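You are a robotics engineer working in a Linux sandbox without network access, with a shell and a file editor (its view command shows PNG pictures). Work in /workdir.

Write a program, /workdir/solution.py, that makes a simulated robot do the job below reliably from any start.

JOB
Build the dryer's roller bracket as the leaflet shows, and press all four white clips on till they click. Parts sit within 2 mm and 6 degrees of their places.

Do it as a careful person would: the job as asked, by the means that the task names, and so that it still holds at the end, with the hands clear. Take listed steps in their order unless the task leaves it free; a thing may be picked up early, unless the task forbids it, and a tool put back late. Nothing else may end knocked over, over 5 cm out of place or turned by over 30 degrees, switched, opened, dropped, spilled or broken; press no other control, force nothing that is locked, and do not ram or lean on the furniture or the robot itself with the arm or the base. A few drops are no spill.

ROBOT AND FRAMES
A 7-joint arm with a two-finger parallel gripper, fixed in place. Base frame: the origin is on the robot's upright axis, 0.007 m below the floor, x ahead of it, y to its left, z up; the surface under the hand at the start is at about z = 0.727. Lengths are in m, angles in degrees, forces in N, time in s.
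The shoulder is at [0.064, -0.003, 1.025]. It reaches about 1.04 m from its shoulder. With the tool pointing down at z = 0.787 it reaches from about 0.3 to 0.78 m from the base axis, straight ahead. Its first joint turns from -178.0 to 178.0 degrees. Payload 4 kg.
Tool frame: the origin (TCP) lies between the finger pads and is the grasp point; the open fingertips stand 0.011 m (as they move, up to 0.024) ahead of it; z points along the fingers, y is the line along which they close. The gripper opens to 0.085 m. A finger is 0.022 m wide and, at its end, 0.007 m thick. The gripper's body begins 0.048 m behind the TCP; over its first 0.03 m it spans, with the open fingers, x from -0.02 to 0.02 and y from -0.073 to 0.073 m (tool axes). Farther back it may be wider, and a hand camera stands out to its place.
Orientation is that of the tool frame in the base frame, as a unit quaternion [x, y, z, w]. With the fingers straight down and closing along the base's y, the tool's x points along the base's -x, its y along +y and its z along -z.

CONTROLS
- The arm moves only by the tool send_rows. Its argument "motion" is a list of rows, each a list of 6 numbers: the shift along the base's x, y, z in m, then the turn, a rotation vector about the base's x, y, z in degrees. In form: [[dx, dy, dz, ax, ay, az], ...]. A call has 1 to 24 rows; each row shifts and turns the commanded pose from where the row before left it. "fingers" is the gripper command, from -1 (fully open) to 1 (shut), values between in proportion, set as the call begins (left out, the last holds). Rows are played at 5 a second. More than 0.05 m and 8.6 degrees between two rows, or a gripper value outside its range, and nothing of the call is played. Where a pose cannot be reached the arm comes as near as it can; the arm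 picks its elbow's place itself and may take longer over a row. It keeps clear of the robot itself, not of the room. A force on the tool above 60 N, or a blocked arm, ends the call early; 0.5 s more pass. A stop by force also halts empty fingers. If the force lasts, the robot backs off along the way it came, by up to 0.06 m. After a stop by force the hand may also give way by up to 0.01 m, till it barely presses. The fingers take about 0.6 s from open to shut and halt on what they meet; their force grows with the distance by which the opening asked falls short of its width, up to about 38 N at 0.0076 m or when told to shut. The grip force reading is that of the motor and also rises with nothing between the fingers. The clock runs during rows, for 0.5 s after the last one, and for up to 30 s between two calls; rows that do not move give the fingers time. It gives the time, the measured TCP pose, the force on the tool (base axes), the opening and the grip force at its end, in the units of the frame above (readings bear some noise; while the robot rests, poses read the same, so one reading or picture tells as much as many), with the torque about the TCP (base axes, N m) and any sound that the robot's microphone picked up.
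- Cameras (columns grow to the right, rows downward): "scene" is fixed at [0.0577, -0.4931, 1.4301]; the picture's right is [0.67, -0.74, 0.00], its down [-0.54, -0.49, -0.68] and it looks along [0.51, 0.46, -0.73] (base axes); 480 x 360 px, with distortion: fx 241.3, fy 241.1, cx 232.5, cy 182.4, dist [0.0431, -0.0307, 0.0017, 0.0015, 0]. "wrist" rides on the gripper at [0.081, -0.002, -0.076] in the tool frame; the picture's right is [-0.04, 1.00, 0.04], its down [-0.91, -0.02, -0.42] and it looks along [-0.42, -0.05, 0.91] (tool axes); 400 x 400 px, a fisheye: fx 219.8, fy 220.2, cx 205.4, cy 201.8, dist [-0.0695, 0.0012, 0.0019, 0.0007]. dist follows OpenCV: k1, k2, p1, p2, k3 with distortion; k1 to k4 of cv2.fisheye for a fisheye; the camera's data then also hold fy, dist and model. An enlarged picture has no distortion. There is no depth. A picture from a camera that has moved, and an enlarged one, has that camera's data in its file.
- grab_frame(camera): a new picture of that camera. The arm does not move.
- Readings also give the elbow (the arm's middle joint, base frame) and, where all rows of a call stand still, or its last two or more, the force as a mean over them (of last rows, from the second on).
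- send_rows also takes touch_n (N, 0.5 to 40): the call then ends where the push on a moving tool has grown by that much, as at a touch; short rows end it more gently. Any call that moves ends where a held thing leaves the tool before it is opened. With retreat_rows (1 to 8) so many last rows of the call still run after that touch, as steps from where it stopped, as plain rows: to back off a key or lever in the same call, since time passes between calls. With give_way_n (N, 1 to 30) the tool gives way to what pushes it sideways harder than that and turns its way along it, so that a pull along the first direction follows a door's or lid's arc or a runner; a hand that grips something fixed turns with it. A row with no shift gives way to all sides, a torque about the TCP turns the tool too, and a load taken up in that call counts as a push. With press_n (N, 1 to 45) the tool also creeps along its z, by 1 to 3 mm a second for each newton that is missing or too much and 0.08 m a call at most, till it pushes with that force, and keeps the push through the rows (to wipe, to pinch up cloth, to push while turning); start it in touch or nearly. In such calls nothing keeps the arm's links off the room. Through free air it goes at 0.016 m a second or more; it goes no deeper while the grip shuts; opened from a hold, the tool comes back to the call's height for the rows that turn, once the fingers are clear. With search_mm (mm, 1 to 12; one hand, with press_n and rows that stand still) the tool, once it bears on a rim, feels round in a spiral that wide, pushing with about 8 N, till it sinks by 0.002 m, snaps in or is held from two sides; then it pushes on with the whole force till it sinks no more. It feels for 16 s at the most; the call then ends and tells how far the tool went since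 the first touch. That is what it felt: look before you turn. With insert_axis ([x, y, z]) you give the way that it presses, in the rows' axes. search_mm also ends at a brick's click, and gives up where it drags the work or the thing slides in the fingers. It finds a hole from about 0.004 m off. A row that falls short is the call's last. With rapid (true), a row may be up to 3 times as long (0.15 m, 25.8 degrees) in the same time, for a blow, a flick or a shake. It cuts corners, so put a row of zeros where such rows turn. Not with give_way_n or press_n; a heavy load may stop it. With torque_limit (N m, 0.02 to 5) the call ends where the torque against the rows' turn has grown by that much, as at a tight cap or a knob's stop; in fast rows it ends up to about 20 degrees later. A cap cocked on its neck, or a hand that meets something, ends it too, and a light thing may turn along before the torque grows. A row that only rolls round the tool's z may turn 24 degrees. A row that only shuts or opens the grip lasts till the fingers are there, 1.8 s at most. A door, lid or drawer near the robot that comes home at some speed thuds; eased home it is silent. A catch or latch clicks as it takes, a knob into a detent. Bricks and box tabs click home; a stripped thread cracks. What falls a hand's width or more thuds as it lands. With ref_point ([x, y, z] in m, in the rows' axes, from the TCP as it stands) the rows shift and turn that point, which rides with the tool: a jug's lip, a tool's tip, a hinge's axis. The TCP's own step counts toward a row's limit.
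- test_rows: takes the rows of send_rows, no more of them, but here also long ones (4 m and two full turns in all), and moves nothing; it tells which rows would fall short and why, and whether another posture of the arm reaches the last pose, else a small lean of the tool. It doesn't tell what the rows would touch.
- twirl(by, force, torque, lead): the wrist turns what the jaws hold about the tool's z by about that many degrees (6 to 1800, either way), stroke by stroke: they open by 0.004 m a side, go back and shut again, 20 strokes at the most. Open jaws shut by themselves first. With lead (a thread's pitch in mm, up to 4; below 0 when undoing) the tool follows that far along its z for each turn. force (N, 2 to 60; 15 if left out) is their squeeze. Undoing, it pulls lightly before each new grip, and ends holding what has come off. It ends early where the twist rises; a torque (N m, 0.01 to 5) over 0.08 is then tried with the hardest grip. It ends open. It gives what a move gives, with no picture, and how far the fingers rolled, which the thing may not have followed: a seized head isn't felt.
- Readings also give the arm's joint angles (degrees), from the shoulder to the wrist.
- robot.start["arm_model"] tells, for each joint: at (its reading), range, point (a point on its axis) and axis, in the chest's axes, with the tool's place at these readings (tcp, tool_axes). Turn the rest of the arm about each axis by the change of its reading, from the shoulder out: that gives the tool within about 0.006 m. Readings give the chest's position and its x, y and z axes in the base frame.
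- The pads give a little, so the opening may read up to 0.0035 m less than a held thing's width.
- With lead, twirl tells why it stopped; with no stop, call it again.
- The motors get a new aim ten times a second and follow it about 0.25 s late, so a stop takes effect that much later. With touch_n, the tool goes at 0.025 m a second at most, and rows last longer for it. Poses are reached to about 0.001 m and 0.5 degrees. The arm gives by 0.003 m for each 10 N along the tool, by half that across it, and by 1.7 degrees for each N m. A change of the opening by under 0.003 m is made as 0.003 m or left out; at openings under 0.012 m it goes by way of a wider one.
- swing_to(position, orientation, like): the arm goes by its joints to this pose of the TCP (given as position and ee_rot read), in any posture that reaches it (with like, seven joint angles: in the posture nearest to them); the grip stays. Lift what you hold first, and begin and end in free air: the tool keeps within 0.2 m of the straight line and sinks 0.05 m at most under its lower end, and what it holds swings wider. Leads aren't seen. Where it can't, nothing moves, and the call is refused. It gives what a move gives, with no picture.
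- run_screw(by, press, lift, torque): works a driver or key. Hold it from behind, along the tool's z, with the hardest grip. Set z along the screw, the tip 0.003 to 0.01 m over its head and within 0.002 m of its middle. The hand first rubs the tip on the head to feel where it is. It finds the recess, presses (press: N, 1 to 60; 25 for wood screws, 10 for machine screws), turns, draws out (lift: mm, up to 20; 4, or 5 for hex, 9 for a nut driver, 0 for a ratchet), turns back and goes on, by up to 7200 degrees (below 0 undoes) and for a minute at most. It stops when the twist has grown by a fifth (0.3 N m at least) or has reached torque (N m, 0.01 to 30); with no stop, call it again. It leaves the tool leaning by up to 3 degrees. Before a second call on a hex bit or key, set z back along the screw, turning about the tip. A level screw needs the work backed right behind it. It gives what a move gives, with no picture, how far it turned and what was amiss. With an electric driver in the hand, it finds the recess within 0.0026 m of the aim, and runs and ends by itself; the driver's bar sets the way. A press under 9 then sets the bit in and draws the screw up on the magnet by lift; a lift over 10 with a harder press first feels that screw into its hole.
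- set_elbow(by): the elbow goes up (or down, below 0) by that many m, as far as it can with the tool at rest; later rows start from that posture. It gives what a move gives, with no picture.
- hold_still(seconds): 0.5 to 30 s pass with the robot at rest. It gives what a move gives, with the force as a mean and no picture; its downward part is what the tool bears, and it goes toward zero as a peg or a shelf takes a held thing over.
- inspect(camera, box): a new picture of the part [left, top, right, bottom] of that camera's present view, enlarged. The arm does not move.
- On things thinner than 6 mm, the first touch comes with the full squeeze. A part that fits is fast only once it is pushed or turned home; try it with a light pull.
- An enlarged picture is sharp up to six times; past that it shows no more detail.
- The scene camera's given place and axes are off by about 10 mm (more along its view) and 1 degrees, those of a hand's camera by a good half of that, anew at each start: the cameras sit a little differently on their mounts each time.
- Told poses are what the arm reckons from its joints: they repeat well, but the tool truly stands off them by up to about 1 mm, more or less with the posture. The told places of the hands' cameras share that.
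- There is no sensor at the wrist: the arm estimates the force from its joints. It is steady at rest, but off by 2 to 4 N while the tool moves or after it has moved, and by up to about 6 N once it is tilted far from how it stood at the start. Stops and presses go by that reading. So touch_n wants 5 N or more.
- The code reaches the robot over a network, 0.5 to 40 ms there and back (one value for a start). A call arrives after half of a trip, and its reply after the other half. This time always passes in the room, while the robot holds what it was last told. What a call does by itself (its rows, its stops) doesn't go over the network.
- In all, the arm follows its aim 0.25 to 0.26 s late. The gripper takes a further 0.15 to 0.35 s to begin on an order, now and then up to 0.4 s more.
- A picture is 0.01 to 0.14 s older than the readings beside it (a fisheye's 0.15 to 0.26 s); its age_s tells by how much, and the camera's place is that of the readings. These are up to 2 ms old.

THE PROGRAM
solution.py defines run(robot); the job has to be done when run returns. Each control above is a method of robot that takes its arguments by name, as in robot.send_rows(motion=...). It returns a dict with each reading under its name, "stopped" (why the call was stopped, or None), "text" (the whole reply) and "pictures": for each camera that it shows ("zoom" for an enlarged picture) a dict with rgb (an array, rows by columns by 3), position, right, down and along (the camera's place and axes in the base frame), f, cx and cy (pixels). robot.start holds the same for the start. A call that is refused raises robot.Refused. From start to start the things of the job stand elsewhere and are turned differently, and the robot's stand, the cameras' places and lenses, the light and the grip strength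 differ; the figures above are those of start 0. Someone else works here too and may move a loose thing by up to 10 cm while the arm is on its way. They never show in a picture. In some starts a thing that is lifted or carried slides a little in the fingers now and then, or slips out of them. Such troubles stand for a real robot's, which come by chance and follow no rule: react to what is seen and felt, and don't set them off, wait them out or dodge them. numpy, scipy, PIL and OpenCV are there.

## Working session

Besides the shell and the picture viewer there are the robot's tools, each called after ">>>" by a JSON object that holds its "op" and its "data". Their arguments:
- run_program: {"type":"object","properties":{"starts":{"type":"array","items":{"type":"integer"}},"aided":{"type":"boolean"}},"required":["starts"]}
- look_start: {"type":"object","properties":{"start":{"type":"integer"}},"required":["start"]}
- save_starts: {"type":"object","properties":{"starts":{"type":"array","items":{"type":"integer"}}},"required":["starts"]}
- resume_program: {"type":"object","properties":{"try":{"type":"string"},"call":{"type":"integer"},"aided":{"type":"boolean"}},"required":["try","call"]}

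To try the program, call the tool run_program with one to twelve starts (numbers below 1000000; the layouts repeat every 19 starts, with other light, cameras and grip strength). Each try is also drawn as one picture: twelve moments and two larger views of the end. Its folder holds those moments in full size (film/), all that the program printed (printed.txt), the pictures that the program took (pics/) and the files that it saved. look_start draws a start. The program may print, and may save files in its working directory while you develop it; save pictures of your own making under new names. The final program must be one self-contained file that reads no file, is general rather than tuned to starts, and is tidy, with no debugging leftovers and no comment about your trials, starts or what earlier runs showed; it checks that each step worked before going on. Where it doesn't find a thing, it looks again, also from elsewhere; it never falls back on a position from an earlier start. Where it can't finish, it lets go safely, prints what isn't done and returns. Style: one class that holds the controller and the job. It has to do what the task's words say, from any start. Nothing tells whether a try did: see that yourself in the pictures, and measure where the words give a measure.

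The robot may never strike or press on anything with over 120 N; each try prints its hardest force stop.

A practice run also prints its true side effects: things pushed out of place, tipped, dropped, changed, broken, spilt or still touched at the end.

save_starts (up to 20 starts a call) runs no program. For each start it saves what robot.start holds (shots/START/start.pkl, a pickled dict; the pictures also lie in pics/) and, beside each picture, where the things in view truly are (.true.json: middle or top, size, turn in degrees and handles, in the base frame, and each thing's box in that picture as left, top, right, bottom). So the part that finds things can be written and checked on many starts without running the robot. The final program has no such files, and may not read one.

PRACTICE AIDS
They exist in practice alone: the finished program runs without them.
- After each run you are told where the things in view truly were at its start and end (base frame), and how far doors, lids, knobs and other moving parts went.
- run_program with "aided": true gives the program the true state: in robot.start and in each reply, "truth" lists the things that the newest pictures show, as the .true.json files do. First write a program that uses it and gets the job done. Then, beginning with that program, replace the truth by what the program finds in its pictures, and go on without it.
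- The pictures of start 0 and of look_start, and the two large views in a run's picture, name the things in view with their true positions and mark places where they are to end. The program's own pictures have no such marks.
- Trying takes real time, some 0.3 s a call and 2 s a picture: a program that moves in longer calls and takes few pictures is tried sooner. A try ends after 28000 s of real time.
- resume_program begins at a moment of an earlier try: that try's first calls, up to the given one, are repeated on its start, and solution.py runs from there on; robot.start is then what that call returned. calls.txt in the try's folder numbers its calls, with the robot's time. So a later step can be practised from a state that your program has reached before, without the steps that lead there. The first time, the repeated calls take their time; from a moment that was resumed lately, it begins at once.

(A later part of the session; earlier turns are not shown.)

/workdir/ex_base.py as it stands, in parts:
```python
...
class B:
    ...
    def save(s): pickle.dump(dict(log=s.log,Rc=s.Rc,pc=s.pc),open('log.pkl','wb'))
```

>>> {"op": "run_program", "data": {"starts": [509,510,511,512,513,514,515,516]}}

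```text
start 509: the program ran to its end; ended at 1363 s after 831 calls; force stops 0; side effects: none; picture: runs/061_start509/film.png
truly, at the start (base frame, m): dryer roller bracket middle [0.66, 0.017, 0.769], turned -78.0 degrees; bronze bushing middle [0.465, 0.323, 0.728], turned 128.0 degrees; red fiber washer middle [0.532, 0.245, 0.745], turned 85.0 degrees; black drum roller middle [0.62, 0.358, 0.745], turned -97.0 degrees; red fiber washer middle [0.537, 0.309, 0.745], turned -76.0 degrees; bronze bushing middle [0.547, -0.092, 0.74], turned -71.0 degrees; red fiber washer middle [0.504, -0.165, 0.745], turned 57.0 degrees; black drum roller middle [0.56, -0.295, 0.745], turned -30.0 degrees; red fiber washer middle [0.501, -0.228, 0.745], turned -83.0 degrees; bronze bushing middle [0.504, 0.452, 0.728], turned -50.0 degrees; idler arm middle [0.537, 0.022, 0.76], turned 95.0 degrees; red fiber washer middle [0.528, 0.177, 0.745], turned 100.0 degrees; yellow idler pulley middle [0.44, -0.082, 0.732], turned -132.0 degrees; white retaining clip middle [0.604, 0.302, 0.745], turned -98.0 degrees; white retaining clip middle [0.568, -0.232, 0.745], turned -94.0 degrees; white retaining clip middle [0.538, 0.375, 0.745], turned -95.0 degrees
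truly, at the end (base frame, m): dryer roller bracket middle [0.662, 0.017, 0.769], turned -79.0 degrees; red fiber washer middle [0.638, 0.134, 0.792], turned 65.0 degrees; black drum roller middle [0.637, 0.134, 0.78], turned -115.0 degrees; red fiber washer middle [0.685, -0.1, 0.792], turned -108.0 degrees; black drum roller middle [0.685, -0.1, 0.78], turned -4.0 degrees; idler arm middle [0.651, 0.012, 0.785], turned -79.0 degrees; yellow idler pulley middle [0.654, -0.004, 0.783], turned -120.0 degrees; white retaining clip middle [0.657, -0.003, 0.797], turned -79.0 degrees; white retaining clip middle [0.641, 0.135, 0.797], turned -78.0 degrees; white retaining clip middle [0.684, -0.104, 0.797], turned 162.0 degrees; white retaining clip middle [0.643, 0.065, 0.774], turned -79.0 degrees; dryer parts board middle [0.632, 0.033, 0.736], turned -94.0 degrees; leaflet middle [0.865, -0.298, 0.855], turned -93.0 degrees

start 510: the program ran to its end; ended at 852 s after 554 calls; force stops 0; side effects: none; picture: runs/061_start510/film.png
truly, at the start (base frame, m): dryer roller bracket middle [0.728, 0.058, 0.765], turned -108.0 degrees; bronze bushing middle [0.442, 0.307, 0.727], turned 18.0 degrees; red fiber washer middle [0.611, 0.266, 0.743], turned -83.0 degrees; black drum roller middle [0.651, 0.483, 0.731], turned -123.0 degrees; red fiber washer middle [0.617, 0.328, 0.743], turned -98.0 degrees; bronze bushing middle [0.434, -0.078, 0.727], turned -111.0 degrees; red fiber washer middle [0.569, -0.121, 0.743], turned -77.0 degrees; black drum roller middle [0.622, -0.277, 0.743], turned -40.0 degrees; red fiber washer middle [0.563, -0.182, 0.743], turned 92.0 degrees; bronze bushing middle [0.647, 0.218, 0.738], turned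 6.0 degrees; idler arm middle [0.602, 0.057, 0.757], turned 82.0 degrees; red fiber washer middle [0.604, 0.201, 0.743], turned -74.0 degrees; yellow idler pulley middle [0.562, -0.069, 0.742], turned -74.0 degrees; white retaining clip middle [0.679, 0.317, 0.743], turned -99.0 degrees; white retaining clip middle [0.627, -0.186, 0.743], turned -106.0 degrees; white retaining clip middle [0.62, 0.388, 0.743], turned -104.0 degrees
truly, at the end (base frame, m): dryer roller bracket middle [0.729, 0.058, 0.765], turned -108.0 degrees; black drum roller middle [0.764, 0.166, 0.775], turned -156.0 degrees; red fiber washer middle [0.764, 0.166, 0.787], turned -118.0 degrees; red fiber washer middle [0.693, -0.049, 0.787], turned -63.0 degrees; black drum roller middle [0.693, -0.05, 0.776], turned 31.0 degrees; idler arm middle [0.717, 0.059, 0.78], turned -109.0 degrees; yellow idler pulley middle [0.712, 0.044, 0.778], turned -48.0 degrees; white retaining clip middle [0.715, 0.043, 0.791], turned -108.0 degrees; white retaining clip middle [0.696, -0.051, 0.792], turned -108.0 degrees; white retaining clip middle [0.736, 0.107, 0.77], turned -108.0 degrees; white retaining clip middle [0.767, 0.165, 0.792], turned -109.0 degrees; dryer parts board middle [0.696, 0.062, 0.734], turned -96.0 degrees; white guest towel middle [1.131, 0.103, 0.891], its own corners [[1.131, 0.213, 0.776], [1.107, -0.004, 0.775], [1.134, -0.008, 0.803], [1.152, 0.209, 0.802]], 11% lying open

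start 511: the program ran to its end; ended at 895 s after 563 calls; force stops 0; side effects: none; picture: runs/061_start511/film.png
truly, at the start (base frame, m): dryer roller bracket middle [0.717, 0.06, 0.766], turned 89.0 degrees; bronze bushing middle [0.578, 0.34, 0.739], turned 32.0 degrees; red fiber washer middle [0.604, 0.314, 0.744], turned -80.0 degrees; black drum roller middle [0.687, 0.528, 0.732], turned 106.0 degrees; red fiber washer middle [0.61, 0.374, 0.744], turned 85.0 degrees; red fiber washer middle [0.571, -0.082, 0.744], turned -88.0 degrees; black drum roller middle [0.635, -0.231, 0.743], turned 31.0 degrees; red fiber washer middle [0.564, -0.141, 0.744], turned -93.0 degrees; bronze bushing middle [0.463, 0.434, 0.727], turned -123.0 degrees; idler arm middle [0.602, 0.126, 0.758], turned -86.0 degrees; red fiber washer middle [0.597, 0.247, 0.744], turned -123.0 degrees; yellow idler pulley middle [0.499, 0.245, 0.731], turned 62.0 degrees; white retaining clip middle [0.673, 0.367, 0.743], turned -80.0 degrees; white retaining clip middle [0.631, -0.145, 0.743], turned -93.0 degrees; white retaining clip middle [0.611, 0.438, 0.743], turned -97.0 degrees; white retaining clip middle [0.557, -0.204, 0.743], turned -89.0 degrees
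truly, at the end (base frame, m): dryer roller bracket middle [0.717, 0.06, 0.766], turned 89.0 degrees; red fiber washer middle [0.719, 0.175, 0.789], turned -96.0 degrees; black drum roller middle [0.719, 0.175, 0.777], turned 75.0 degrees; red fiber washer middle [0.715, -0.055, 0.789], turned -74.0 degrees; black drum roller middle [0.715, -0.056, 0.777], turned 106.0 degrees; idler arm middle [0.728, 0.062, 0.781], turned 89.0 degrees; yellow idler pulley middle [0.728, 0.079, 0.78], turned 46.0 degrees; white retaining clip middle [0.721, 0.178, 0.793], turned -31.0 degrees; white retaining clip middle [0.717, -0.053, 0.793], turned -32.0 degrees; white retaining clip middle [0.729, 0.007, 0.771], turned -151.0 degrees; white retaining clip middle [0.73, 0.081, 0.793], turned -29.0 degrees; dryer parts board middle [0.695, 0.107, 0.735], turned -95.0 degrees

start 512: the program ran to its end; ended at 944 s after 591 calls; force stops 0; side effects: none; picture: runs/061_start512/film.png
truly, at the start (base frame, m): dryer roller bracket middle [0.71, 0.033, 0.764], turned -93.0 degrees; bronze bushing middle [0.515, 0.222, 0.736], turned 36.0 degrees; red fiber washer middle [0.545, 0.262, 0.741], turned 61.0 degrees; black drum roller middle [0.573, 0.479, 0.729], turned 114.0 degrees; red fiber washer middle [0.544, 0.323, 0.741], turned 90.0 degrees; bronze bushing middle [0.452, 0.09, 0.724], turned 153.0 degrees; red fiber washer middle [0.54, -0.144, 0.741], turned 103.0 degrees; black drum roller middle [0.466, -0.214, 0.729], turned 33.0 degrees; red fiber washer middle [0.541, -0.205, 0.741], turned -87.0 degrees; bronze bushing middle [0.421, 0.197, 0.724], turned -76.0 degrees; idler arm middle [0.563, 0.073, 0.755], turned 86.0 degrees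; red fiber washer middle [0.544, 0.194, 0.741], turned -73.0 degrees; yellow idler pulley middle [0.536, -0.067, 0.74], turned 153.0 degrees; white retaining clip middle [0.61, 0.323, 0.74], turned -68.0 degrees; white retaining clip middle [0.606, -0.204, 0.74], turned -93.0 degrees; white retaining clip middle [0.542, 0.389, 0.74], turned -108.0 degrees
truly, at the end (base frame, m): dryer roller bracket middle [0.711, 0.034, 0.764], turned -93.0 degrees; red fiber washer middle [0.705, -0.084, 0.787], turned 29.0 degrees; black drum roller middle [0.717, 0.152, 0.775], turned 48.0 degrees; red fiber washer middle [0.717, 0.151, 0.787], turned 129.0 degrees; black drum roller middle [0.704, -0.084, 0.775], turned 60.0 degrees; idler arm middle [0.699, 0.031, 0.779], turned -93.0 degrees; yellow idler pulley middle [0.698, 0.014, 0.778], turned 150.0 degrees; white retaining clip middle [0.701, 0.014, 0.791], turned -93.0 degrees; white retaining clip middle [0.721, 0.151, 0.792], turned -93.0 degrees; white retaining clip middle [0.703, -0.087, 0.792], turned 147.0 degrees; white retaining clip middle [0.705, 0.084, 0.769], turned -93.0 degrees; dryer parts board middle [0.653, 0.058, 0.732], turned -90.0 degrees; leaflet middle [0.907, -0.254, 0.851], turned -92.0 degrees; white guest towel middle [1.079, 0.124, 0.84], its own corners [[1.059, 0.172, 0.716], [1.074, -0.014, 0.814], [1.094, 0.031, 0.729], [1.086, 0.25, 0.737]], 17% lying open

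start 513: the program ran to its end; ended at 883 s after 569 calls; force stops 0; side effects: none; picture: runs/061_start513/film.png
truly, at the start (base frame, m): dryer roller bracket middle [0.695, 0.145, 0.773], turned -92.0 degrees; bronze bushing middle [0.458, 0.371, 0.733], turned -18.0 degrees; red fiber washer middle [0.535, 0.36, 0.75], turned 86.0 degrees; black drum roller middle [0.457, 0.5, 0.738], turned -71.0 degrees; red fiber washer middle [0.534, 0.426, 0.75], turned -88.0 degrees; bronze bushing middle [0.576, 0.04, 0.745], turned -29.0 degrees; red fiber washer middle [0.543, -0.048, 0.75], turned 85.0 degrees; black drum roller middle [0.6, -0.198, 0.75], turned -72.0 degrees; red fiber washer middle [0.543, -0.112, 0.75], turned 94.0 degrees; bronze bushing middle [0.594, 0.478, 0.745], turned 43.0 degrees; idler arm middle [0.547, 0.15, 0.765], turned 103.0 degrees; red fiber washer middle [0.536, 0.292, 0.75], turned -72.0 degrees; yellow idler pulley middle [0.466, 0.237, 0.737], turned 70.0 degrees; white retaining clip middle [0.601, 0.425, 0.75], turned -73.0 degrees; white retaining clip middle [0.61, -0.106, 0.75], turned -82.0 degrees; white retaining clip middle [0.529, 0.491, 0.75], turned -83.0 degrees
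truly, at the end (base frame, m): dryer roller bracket middle [0.695, 0.146, 0.773], turned -92.0 degrees; black drum roller middle [0.7, 0.264, 0.785], turned -73.0 degrees; red fiber washer middle [0.699, 0.265, 0.796], turned -105.0 degrees; red fiber washer middle [0.69, 0.027, 0.796], turned 83.0 degrees; black drum roller middle [0.69, 0.026, 0.785], turned -13.0 degrees; idler arm middle [0.683, 0.143, 0.789], turned -92.0 degrees; yellow idler pulley middle [0.682, 0.126, 0.788], turned 53.0 degrees; white retaining clip middle [0.686, 0.126, 0.801], turned -92.0 degrees; white retaining clip middle [0.703, 0.265, 0.802], turned -93.0 degrees; white retaining clip middle [0.694, 0.026, 0.802], turned -92.0 degrees; white retaining clip middle [0.689, 0.197, 0.779], turned -92.0 degrees; dryer parts board middle [0.651, 0.159, 0.741], turned -89.0 degrees; white guest towel middle [1.075, 0.237, 0.847], its own corners [[1.056, 0.285, 0.724], [1.069, 0.098, 0.823], [1.093, 0.144, 0.734], [1.077, 0.362, 0.742]], 17% lying open

start 514: the program ran to its end; ended at 860 s after 557 calls; force stops 0; side effects: none; picture: runs/061_start514/film.png
truly, at the start (base frame, m): dryer roller bracket middle [0.689, 0.116, 0.763], turned -77.0 degrees; bronze bushing middle [0.468, 0.211, 0.724], turned 75.0 degrees; red fiber washer middle [0.511, 0.274, 0.74], turned 115.0 degrees; black drum roller middle [0.427, 0.379, 0.728], turned 46.0 degrees; red fiber washer middle [0.504, 0.336, 0.74], turned 116.0 degrees; bronze bushing middle [0.588, 0.121, 0.735], turned 101.0 degrees; red fiber washer middle [0.558, -0.129, 0.74], turned -92.0 degrees; black drum roller middle [0.623, -0.263, 0.74], turned -174.0 degrees; red fiber washer middle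 [0.566, -0.192, 0.74], turned 101.0 degrees; bronze bushing middle [0.569, 0.23, 0.735], turned -29.0 degrees; idler arm middle [0.56, 0.059, 0.755], turned 103.0 degrees; red fiber washer middle [0.519, 0.207, 0.74], turned 88.0 degrees; yellow idler pulley middle [0.704, -0.18, 0.739], turned -123.0 degrees; white retaining clip middle [0.57, 0.342, 0.74], turned -75.0 degrees; white retaining clip middle [0.631, -0.18, 0.74], turned -67.0 degrees; white retaining clip middle [0.493, 0.399, 0.74], turned -73.0 degrees
truly, at the end (base frame, m): dryer roller bracket middle [0.69, 0.116, 0.763], turned -77.0 degrees; red fiber washer middle [0.717, 0.002, 0.786], turned 83.0 degrees; black drum roller middle [0.716, 0.002, 0.774], turned 11.0 degrees; red fiber washer middle [0.662, 0.231, 0.786], turned 114.0 degrees; black drum roller middle [0.662, 0.231, 0.774], turned -100.0 degrees; idler arm middle [0.679, 0.111, 0.779], turned -77.0 degrees; yellow idler pulley middle [0.682, 0.095, 0.777], turned -94.0 degrees; white retaining clip middle [0.67, 0.163, 0.769], turned -76.0 degrees; white retaining clip middle [0.666, 0.232, 0.791], turned -77.0 degrees; white retaining clip middle [0.686, 0.096, 0.79], turned -76.0 degrees; white retaining clip middle [0.72, 0.003, 0.791], turned -76.0 degrees; dryer parts board middle [0.645, 0.085, 0.731], turned -83.0 degrees; white guest towel middle [1.061, 0.221, 0.885], its own corners [[1.036, 0.328, 0.77], [1.065, 0.112, 0.77], [1.087, 0.114, 0.796], [1.057, 0.33, 0.796]], 11% lying open

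start 515: the program ran to its end; ended at 866 s after 560 calls; force stops 0; side effects: none; picture: runs/061_start515/film.png
truly, at the start (base frame, m): dryer roller bracket middle [0.66, 0.132, 0.759], turned -107.0 degrees; bronze bushing middle [0.444, 0.285, 0.72], turned -172.0 degrees; red fiber washer middle [0.529, 0.321, 0.736], turned -95.0 degrees; black drum roller middle [0.438, 0.503, 0.725], turned 29.0 degrees; red fiber washer middle [0.528, 0.384, 0.736], turned 114.0 degrees; bronze bushing middle [0.419, 0.144, 0.72], turned -104.0 degrees; red fiber washer middle [0.537, -0.074, 0.736], turned -85.0 degrees; black drum roller middle [0.587, -0.221, 0.736], turned 106.0 degrees; red fiber washer middle [0.537, -0.135, 0.736], turned 105.0 degrees; bronze bushing middle [0.513, 0.241, 0.731], turned -104.0 degrees; idler arm middle [0.543, 0.121, 0.75], turned 85.0 degrees; red fiber washer middle [0.531, 0.257, 0.736], turned 68.0 degrees; yellow idler pulley middle [0.452, -0.012, 0.724], turned 166.0 degrees; white retaining clip middle [0.593, 0.382, 0.736], turned -87.0 degrees; white retaining clip middle [0.603, -0.13, 0.736], turned -62.0 degrees; white retaining clip middle [0.523, 0.447, 0.736], turned -67.0 degrees
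truly, at the end (base frame, m): dryer roller bracket middle [0.661, 0.133, 0.759], turned -107.0 degrees; black drum roller middle [0.694, 0.243, 0.769], turned -3.0 degrees; red fiber washer middle [0.627, 0.023, 0.781], turned 69.0 degrees; red fiber washer middle [0.694, 0.243, 0.781], turned -44.0 degrees; black drum roller middle [0.627, 0.022, 0.769], turned 164.0 degrees; idler arm middle [0.649, 0.133, 0.774], turned -107.0 degrees; yellow idler pulley middle [0.644, 0.117, 0.772], turned 179.0 degrees; white retaining clip middle [0.647, 0.117, 0.785], turned -106.0 degrees; white retaining clip middle [0.626, 0.026, 0.786], turned 13.0 degrees; white retaining clip middle [0.697, 0.242, 0.786], turned -107.0 degrees; white retaining clip middle [0.663, 0.186, 0.764], turned 13.0 degrees; dryer parts board middle [0.642, 0.126, 0.727], turned -89.0 degrees

start 516: the program ran to its end; ended at 892 s after 558 calls; force stops 0; side effects: none; picture: runs/061_start516/film.png
truly, at the start (base frame, m): dryer roller bracket middle [0.676, 0.222, 0.765], turned -96.0 degrees; bronze bushing middle [0.386, 0.39, 0.724], turned -74.0 degrees; red fiber washer middle [0.478, 0.432, 0.741], turned -99.0 degrees; black drum roller middle [0.384, 0.565, 0.729], turned 4.0 degrees; red fiber washer middle [0.473, 0.497, 0.741], turned -76.0 degrees; bronze bushing middle [0.479, -0.006, 0.73], turned -75.0 degrees; red fiber washer middle [0.521, 0.013, 0.741], turned 71.0 degrees; black drum roller middle [0.617, -0.109, 0.741], turned -36.0 degrees; red fiber washer middle [0.527, -0.05, 0.741], turned 66.0 degrees; bronze bushing middle [0.516, 0.646, 0.724], turned 46.0 degrees; idler arm middle [0.525, 0.228, 0.756], turned -84.0 degrees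; red fiber washer middle [0.486, 0.361, 0.741], turned -61.0 degrees; yellow idler pulley middle [0.437, 0.254, 0.728], turned 16.0 degrees; white retaining clip middle [0.542, 0.5, 0.741], turned -95.0 degrees; white retaining clip middle [0.597, -0.04, 0.741], turned -77.0 degrees; white retaining clip middle [0.463, 0.562, 0.741], turned -80.0 degrees
truly, at the end (base frame, m): dryer roller bracket middle [0.677, 0.222, 0.765], turned -96.0 degrees; black drum roller middle [0.689, 0.343, 0.777], turned -18.0 degrees; red fiber washer middle [0.663, 0.101, 0.789], turned -112.0 degrees; black drum roller middle [0.663, 0.101, 0.777], turned -12.0 degrees; red fiber washer middle [0.689, 0.343, 0.789], turned 101.0 degrees; idler arm middle [0.665, 0.221, 0.781], turned -96.0 degrees; yellow idler pulley middle [0.663, 0.204, 0.78], turned 32.0 degrees; white retaining clip middle [0.667, 0.203, 0.794], turned -96.0 degrees; white retaining clip middle [0.667, 0.1, 0.794], turned -96.0 degrees; white retaining clip middle [0.693, 0.343, 0.794], turned -95.0 degrees; white retaining clip middle [0.674, 0.274, 0.771], turned -97.0 degrees; dryer parts board middle [0.615, 0.235, 0.732], turned -84.0 degrees; white guest towel middle [1.032, 0.363, 0.882], its own corners [[1.01, 0.473, 0.767], [1.026, 0.256, 0.765], [1.055, 0.254, 0.795], [1.032, 0.47, 0.793]], 11% lying open
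```

```bash
cd /workdir && cmp solution.py final_059.txt && echo same; for d in runs/059_start50[5-8] runs/061_*; do echo "== $d: calls $(wc -l < $d/calls.txt) printed: $(wc -c < $d/printed.txt)"; head -c 400 $d/printed.txt; done; ls runs/061_start509; head -c 1500 runs/061_start509/calls.txt; cat lg.py | head -40
```

```text
same
== runs/059_start505: calls 593 printed: 0
== runs/059_start506: calls 596 printed: 0
== runs/059_start507: calls 566 printed: 0
== runs/059_start508: calls 591 printed: 0
== runs/061_start509: calls 831 printed: 0
== runs/061_start510: calls 554 printed: 0
== runs/061_start511: calls 563 printed: 0
== runs/061_start512: calls 591 printed: 0
== runs/061_start513: calls 569 printed: 0
== runs/061_start514: calls 557 printed: 0
== runs/061_start515: calls 560 printed: 0
== runs/061_start516: calls 558 printed: 0
calls.txt
film
film.png
pics
printed.txt
solution.py
1 0.9 s send_rows
2 8.7 s swing_to
3 9.8 s send_rows
4 9.8 s grab_frame
5 13.3 s send_rows
6 13.3 s inspect
7 15.4 s send_rows
8 15.4 s inspect
9 20.3 s swing_to
10 21.4 s send_rows
11 21.4 s inspect
12 32.1 s swing_to
13 33.2 s send_rows
14 33.2 s inspect
15 39.8 s swing_to
16 40.9 s send_rows
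17 40.9 s inspect
18 43.1 s send_rows
19 43.1 s inspect
20 45.4 s send_rows
21 45.5 s inspect
22 48.0 s send_rows
23 48.0 s inspect
24 51.2 s send_rows
25 51.2 s inspect
26 54.4 s send_rows
27 54.4 s inspect
28 57.1 s send_rows
29 57.1 s inspect
30 59.8 s send_rows
31 59.8 s inspect
32 62.3 s send_rows
33 62.3 s inspect
34 64.8 s send_rows
35 64.8 s inspect
36 67.5 s send_rows
37 67.5 s inspect
38 70.0 s send_rows
39 70.0 s inspect
40 72.5 s send_rows
41 72.5 s inspect
42 75.1 s send_rows
43 75.1 s inspect
44 77.8 s send_rows
45 77.8 s inspect
46 110.9 s send_rows
47 110.9 s inspect
48 114.0 s send_rows
49 114.0 s inspect
50 115.4 s send_rows
51 117.0 s send_rows
52 119.0 s send_rows
53 120.0 s send_rows
54 121.2 s send_rows
55 122.3 s send_rows
56 123.8 s send_rows
57 126.7 s send_rows
58 126.7 s inspect
59 128.0 s inspect
60 128.3 s inspect
61 138.2 s send_rows
62 138.9 s send_rows
63 138.9 s inspect
64 146.3 s send_rows
65 146.3 s inspect
66 152.1 s send_rows
67 152.1 s inspect
68 153.5 s send_rows
69 155.1 s send_rows
70 156.8 s send_rows
71 162.7 s send_rows
72 162.7 s inspect
73 169.6 s send_rows
74 169.6 s inspect
75 171.3 s send_rows
76 172.8 s send_rows
77 178.1 s send_rows
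78"""lg.py RUN from to [m]: log lines (and moves) between two calls"""
import sys,re,glob
r=glob.glob('runs/'+sys.argv[1])[0]; a,b=int(sys.argv[2]),int(sys.argv[3]); out=[]
for l in open(r+'/log.txt'):
    m=re.match(r'\[(\d+) \d+s (p-?\d+)\] (.*)',l)
    if m and a<=int(m[1])<=b and not m[3].startswith(('turned','checkpoint')): out.append((int(m[1])+.5,f'{m[1]}{m[2]} {m[3]}'))
if len(sys.argv)>4:
    for l in open(r+'/moves.txt'):
        n=int(l.split()[0])
        if a<=n<=b: out.append((n,'   '+re.sub(r' \[[-\d ]+\] ',' ',l.strip())))
for _,l in sorted(out,key=lambda x:x[0]): print(re.sub(r'\[ ','[',re.sub(r'(?<=\S) +',' ',l))[:190])
```

View /workdir/runs/061_start509/film.png

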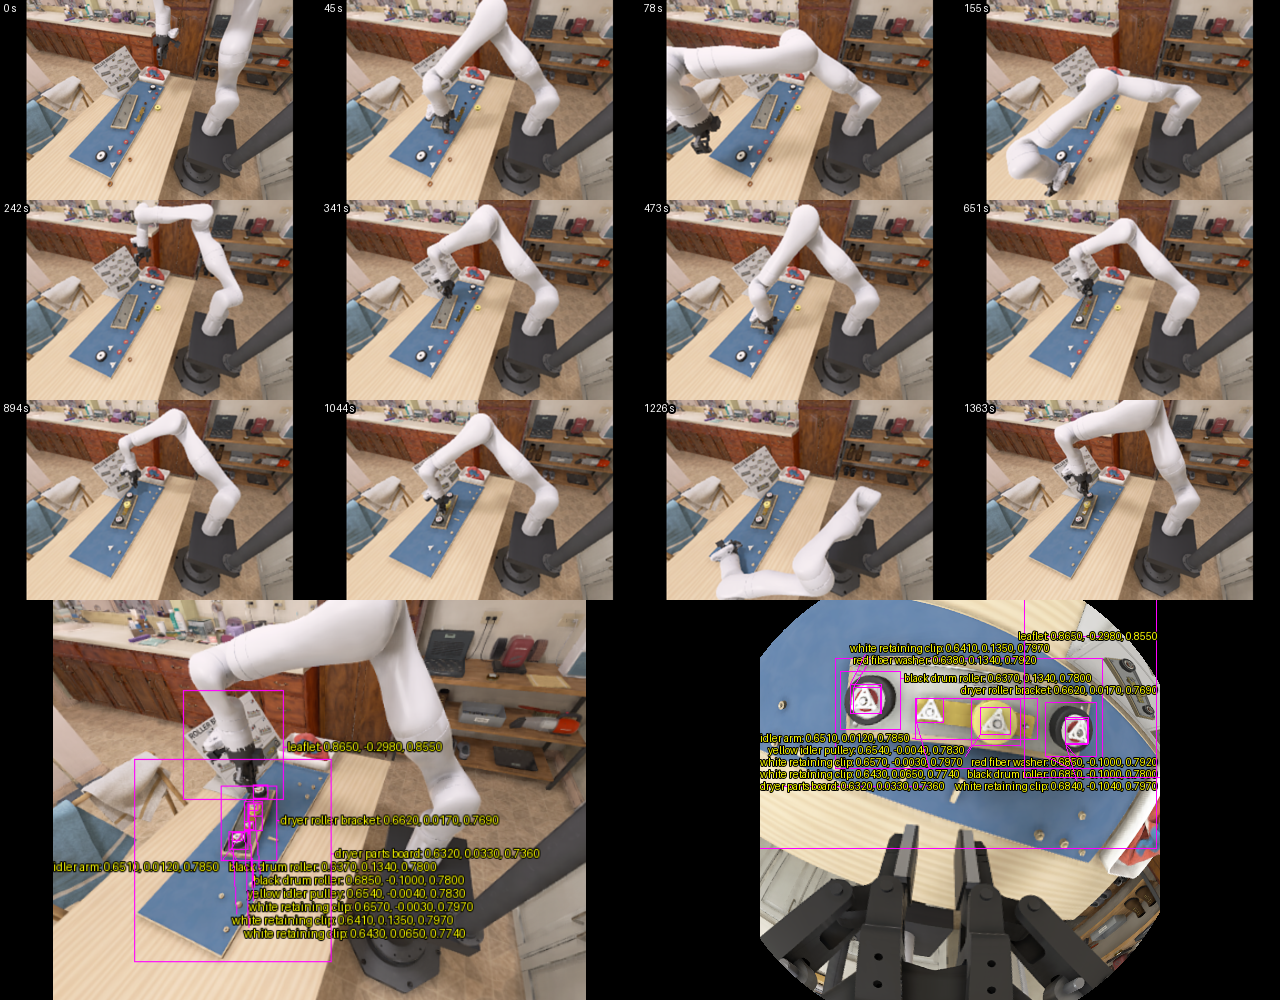

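```bash
cd /workdir && cat sh3.py; ls runs/061_start509/pics | wc -l; ls runs/061_start509/pics | head -8; ls runs/061_start509/pics | tail -4; ls runs/061_start509/film; ls runs/061_start510/pics | wc -l
python3 - <<'E'
from PIL import Image, ImageDraw
import glob
ds=sorted(glob.glob('runs/059_start50[5-8]'))+sorted(glob.glob('runs/061_*'))
W=Image.new('RGB',(1600,1200))
for i,d in enumerate(ds):
    fs=sorted(glob.glob(d+'/film/*'))
    f=[x for x in fs if 'wrist' in x and x.endswith(('png','jpg'))]
    im=Image.open(f[-1]).convert('RGB').resize((400,400)) if f else Image.open(d+'/film.png').crop((760,600,1160,1000))
    ImageDraw.Draw(im).text((4,4),d[-3:],fill='cyan')
    W.paste(im,(i%4*400,i//4*400))
W.save('v/ends.png')
E
```

```text
"""sh3.py cols size RUN calls|a-b[/step] : raw pictures of a run -> v/m.png"""
import sys,glob,cv2,numpy as np,os
cols,size,run=int(sys.argv[1]),int(sys.argv[2]),sys.argv[3]
fl=sorted((f for f in glob.glob(f'runs/{run}/pics/*.png') if not os.path.basename(f).startswith('000')),key=lambda f:int(os.path.basename(f).split('_')[0]))
cs=[int(l.split()[0]) for l in open(f'runs/{run}/calls.txt') if l.split()[0].isdigit() and l.split()[3] in('inspect','grab_frame')]
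assert len(fl)==len(cs),(len(fl),len(cs)); fs=dict(zip(cs,fl))
sel=[]
for a in sys.argv[4].split(','):
    if '-' in a:
        r,_,st=a.partition('/'); lo,hi=map(int,r.split('-')); sel+=[c for c in sorted(fs) if lo<=c<=hi][::int(st or 1)]
    else: sel.append(int(a))
ims=[]
for c in sel:
    im=cv2.resize(cv2.imread(fs[c]),(size,size),interpolation=cv2.INTER_AREA); cv2.putText(im,str(c),(3,14),0,.5,(0,0,0),3); cv2.putText(im,str(c),(3,14),0,.5,(255,255,255),1); ims.append(im)
while len(ims)%cols: ims.append(ims[0]*0)
cv2.imwrite('v/m.png',np.vstack([np.hstack(ims[k:k+cols]) for k in range(0,len(ims),cols)]))
540
000_scene.json
000_scene.png
000_wrist.json
000_wrist.png
005_wrist.json
005_wrist.png
007_zoom.json
007_zoom.png
884_zoom.json
884_zoom.png
886_zoom.json
886_zoom.png
00_0s.png
01_45s.png
02_78s.png
03_155s.png
04_242s.png
05_341s.png
06_473s.png
07_651s.png
08_894s.png
09_1044s.png
10_1226s.png
11_1363s.png
338
```

View /workdir/v/ends.png

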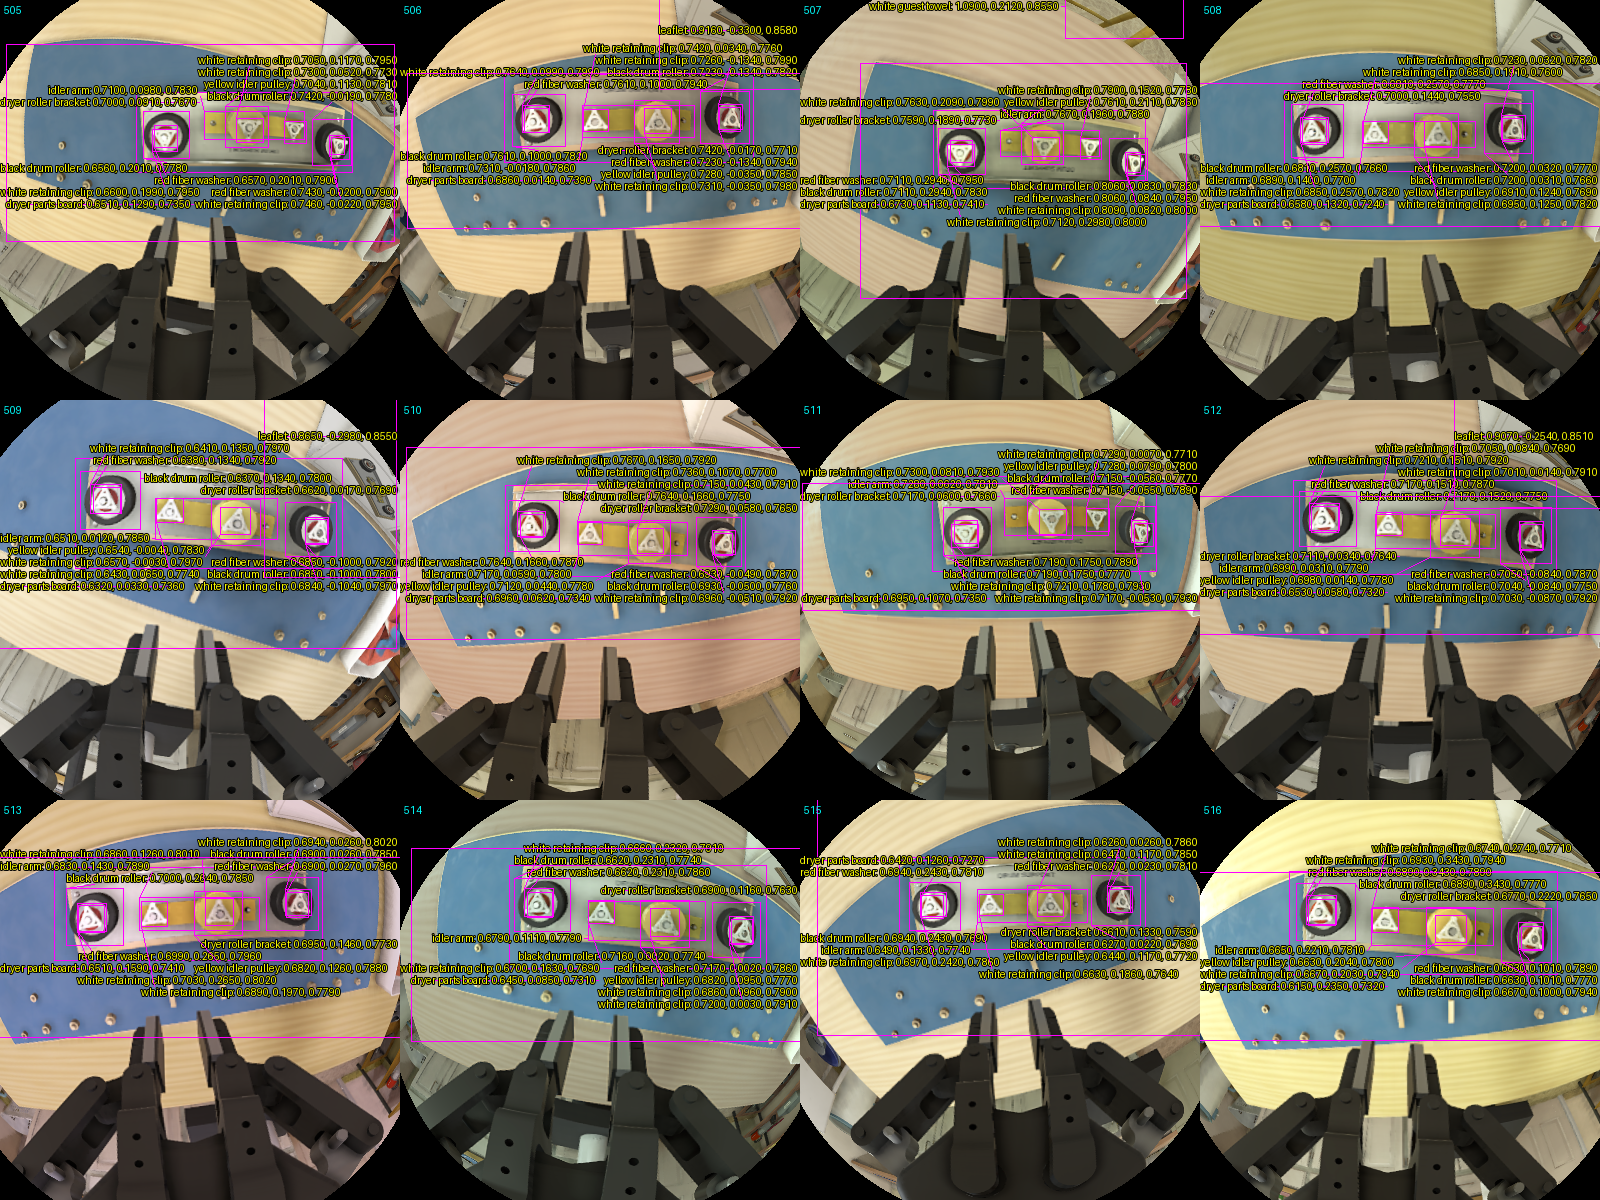

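```bash
cd /workdir && python3 - <<'E'
import difflib,glob
def seq(d): return [l.split()[3] for l in open(d+'/calls.txt') if l.split()[0].isdigit()]
ref=seq('runs/061_start510')
for d in sorted(glob.glob('runs/059_start50[5-8]'))+sorted(glob.glob('runs/061_*')):
    s=seq(d)
    ops=difflib.SequenceMatcher(None,ref,s,autojunk=False).get_opcodes()
    print(d[-3:],[(j1+1,j2,(j2-j1)-(i2-i1)) for t,i1,i2,j1,j2 in ops if t!='equal' and abs((j2-j1)-(i2-i1))>=6])
E
awk '{ $1="";$2="";$3=""; print }' runs/061_*/calls.txt runs/059_start50[5-8]/calls.txt | sort | uniq -c | sort -rn | head -20
python3 sh3.py 12 150 061_start509 56-430 && cp v/m.png v/a509.png; python3 sh3.py 12 150 061_start509 431-831 && cp v/m.png v/b509.png
```

```text
505 [(101, 119, 19), (180, 179, -79), (306, 335, 30), (365, 371, 7), (380, 474, 95), (523, 522, -38)]
506 [(72, 105, 34)]
507 [(214, 235, 22), (249, 275, 27), (383, 382, -49), (500, 505, 6), (542, 548, 7)]
508 [(47, 70, 24), (141, 140, -26), (223, 325, 103), (427, 426, -72)]
509 [(44, 133, 90), (170, 169, -11), (231, 259, 29), (307, 306, -26), (485, 532, 48), (541, 578, 38), (617, 628, 12), (635, 734, 100)]
510 []
511 [(71, 162, 92), (239, 238, -8), (286, 285, -26), (405, 404, -49), (443, 442, -10), (450, 449, -35), (517, 563, 47)]
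512 [(226, 245, 20), (284, 283, -23), (467, 487, 21)]
513 [(99, 106, 8), (213, 212, -26), (295, 321, 27), (419, 418, -42), (463, 506, 44)]
514 [(157, 156, -79), (283, 365, 83)]
515 [(164, 163, -54), (334, 385, 52), (394, 442, 49), (500, 499, -42)]
516 [(96, 95, -22), (107, 106, -37), (163, 189, 27), (365, 364, -14), (371, 370, -50), (403, 497, 95)]
   4876    send_rows
   2162    inspect
     71    swing_to
     20    grab_frame
```

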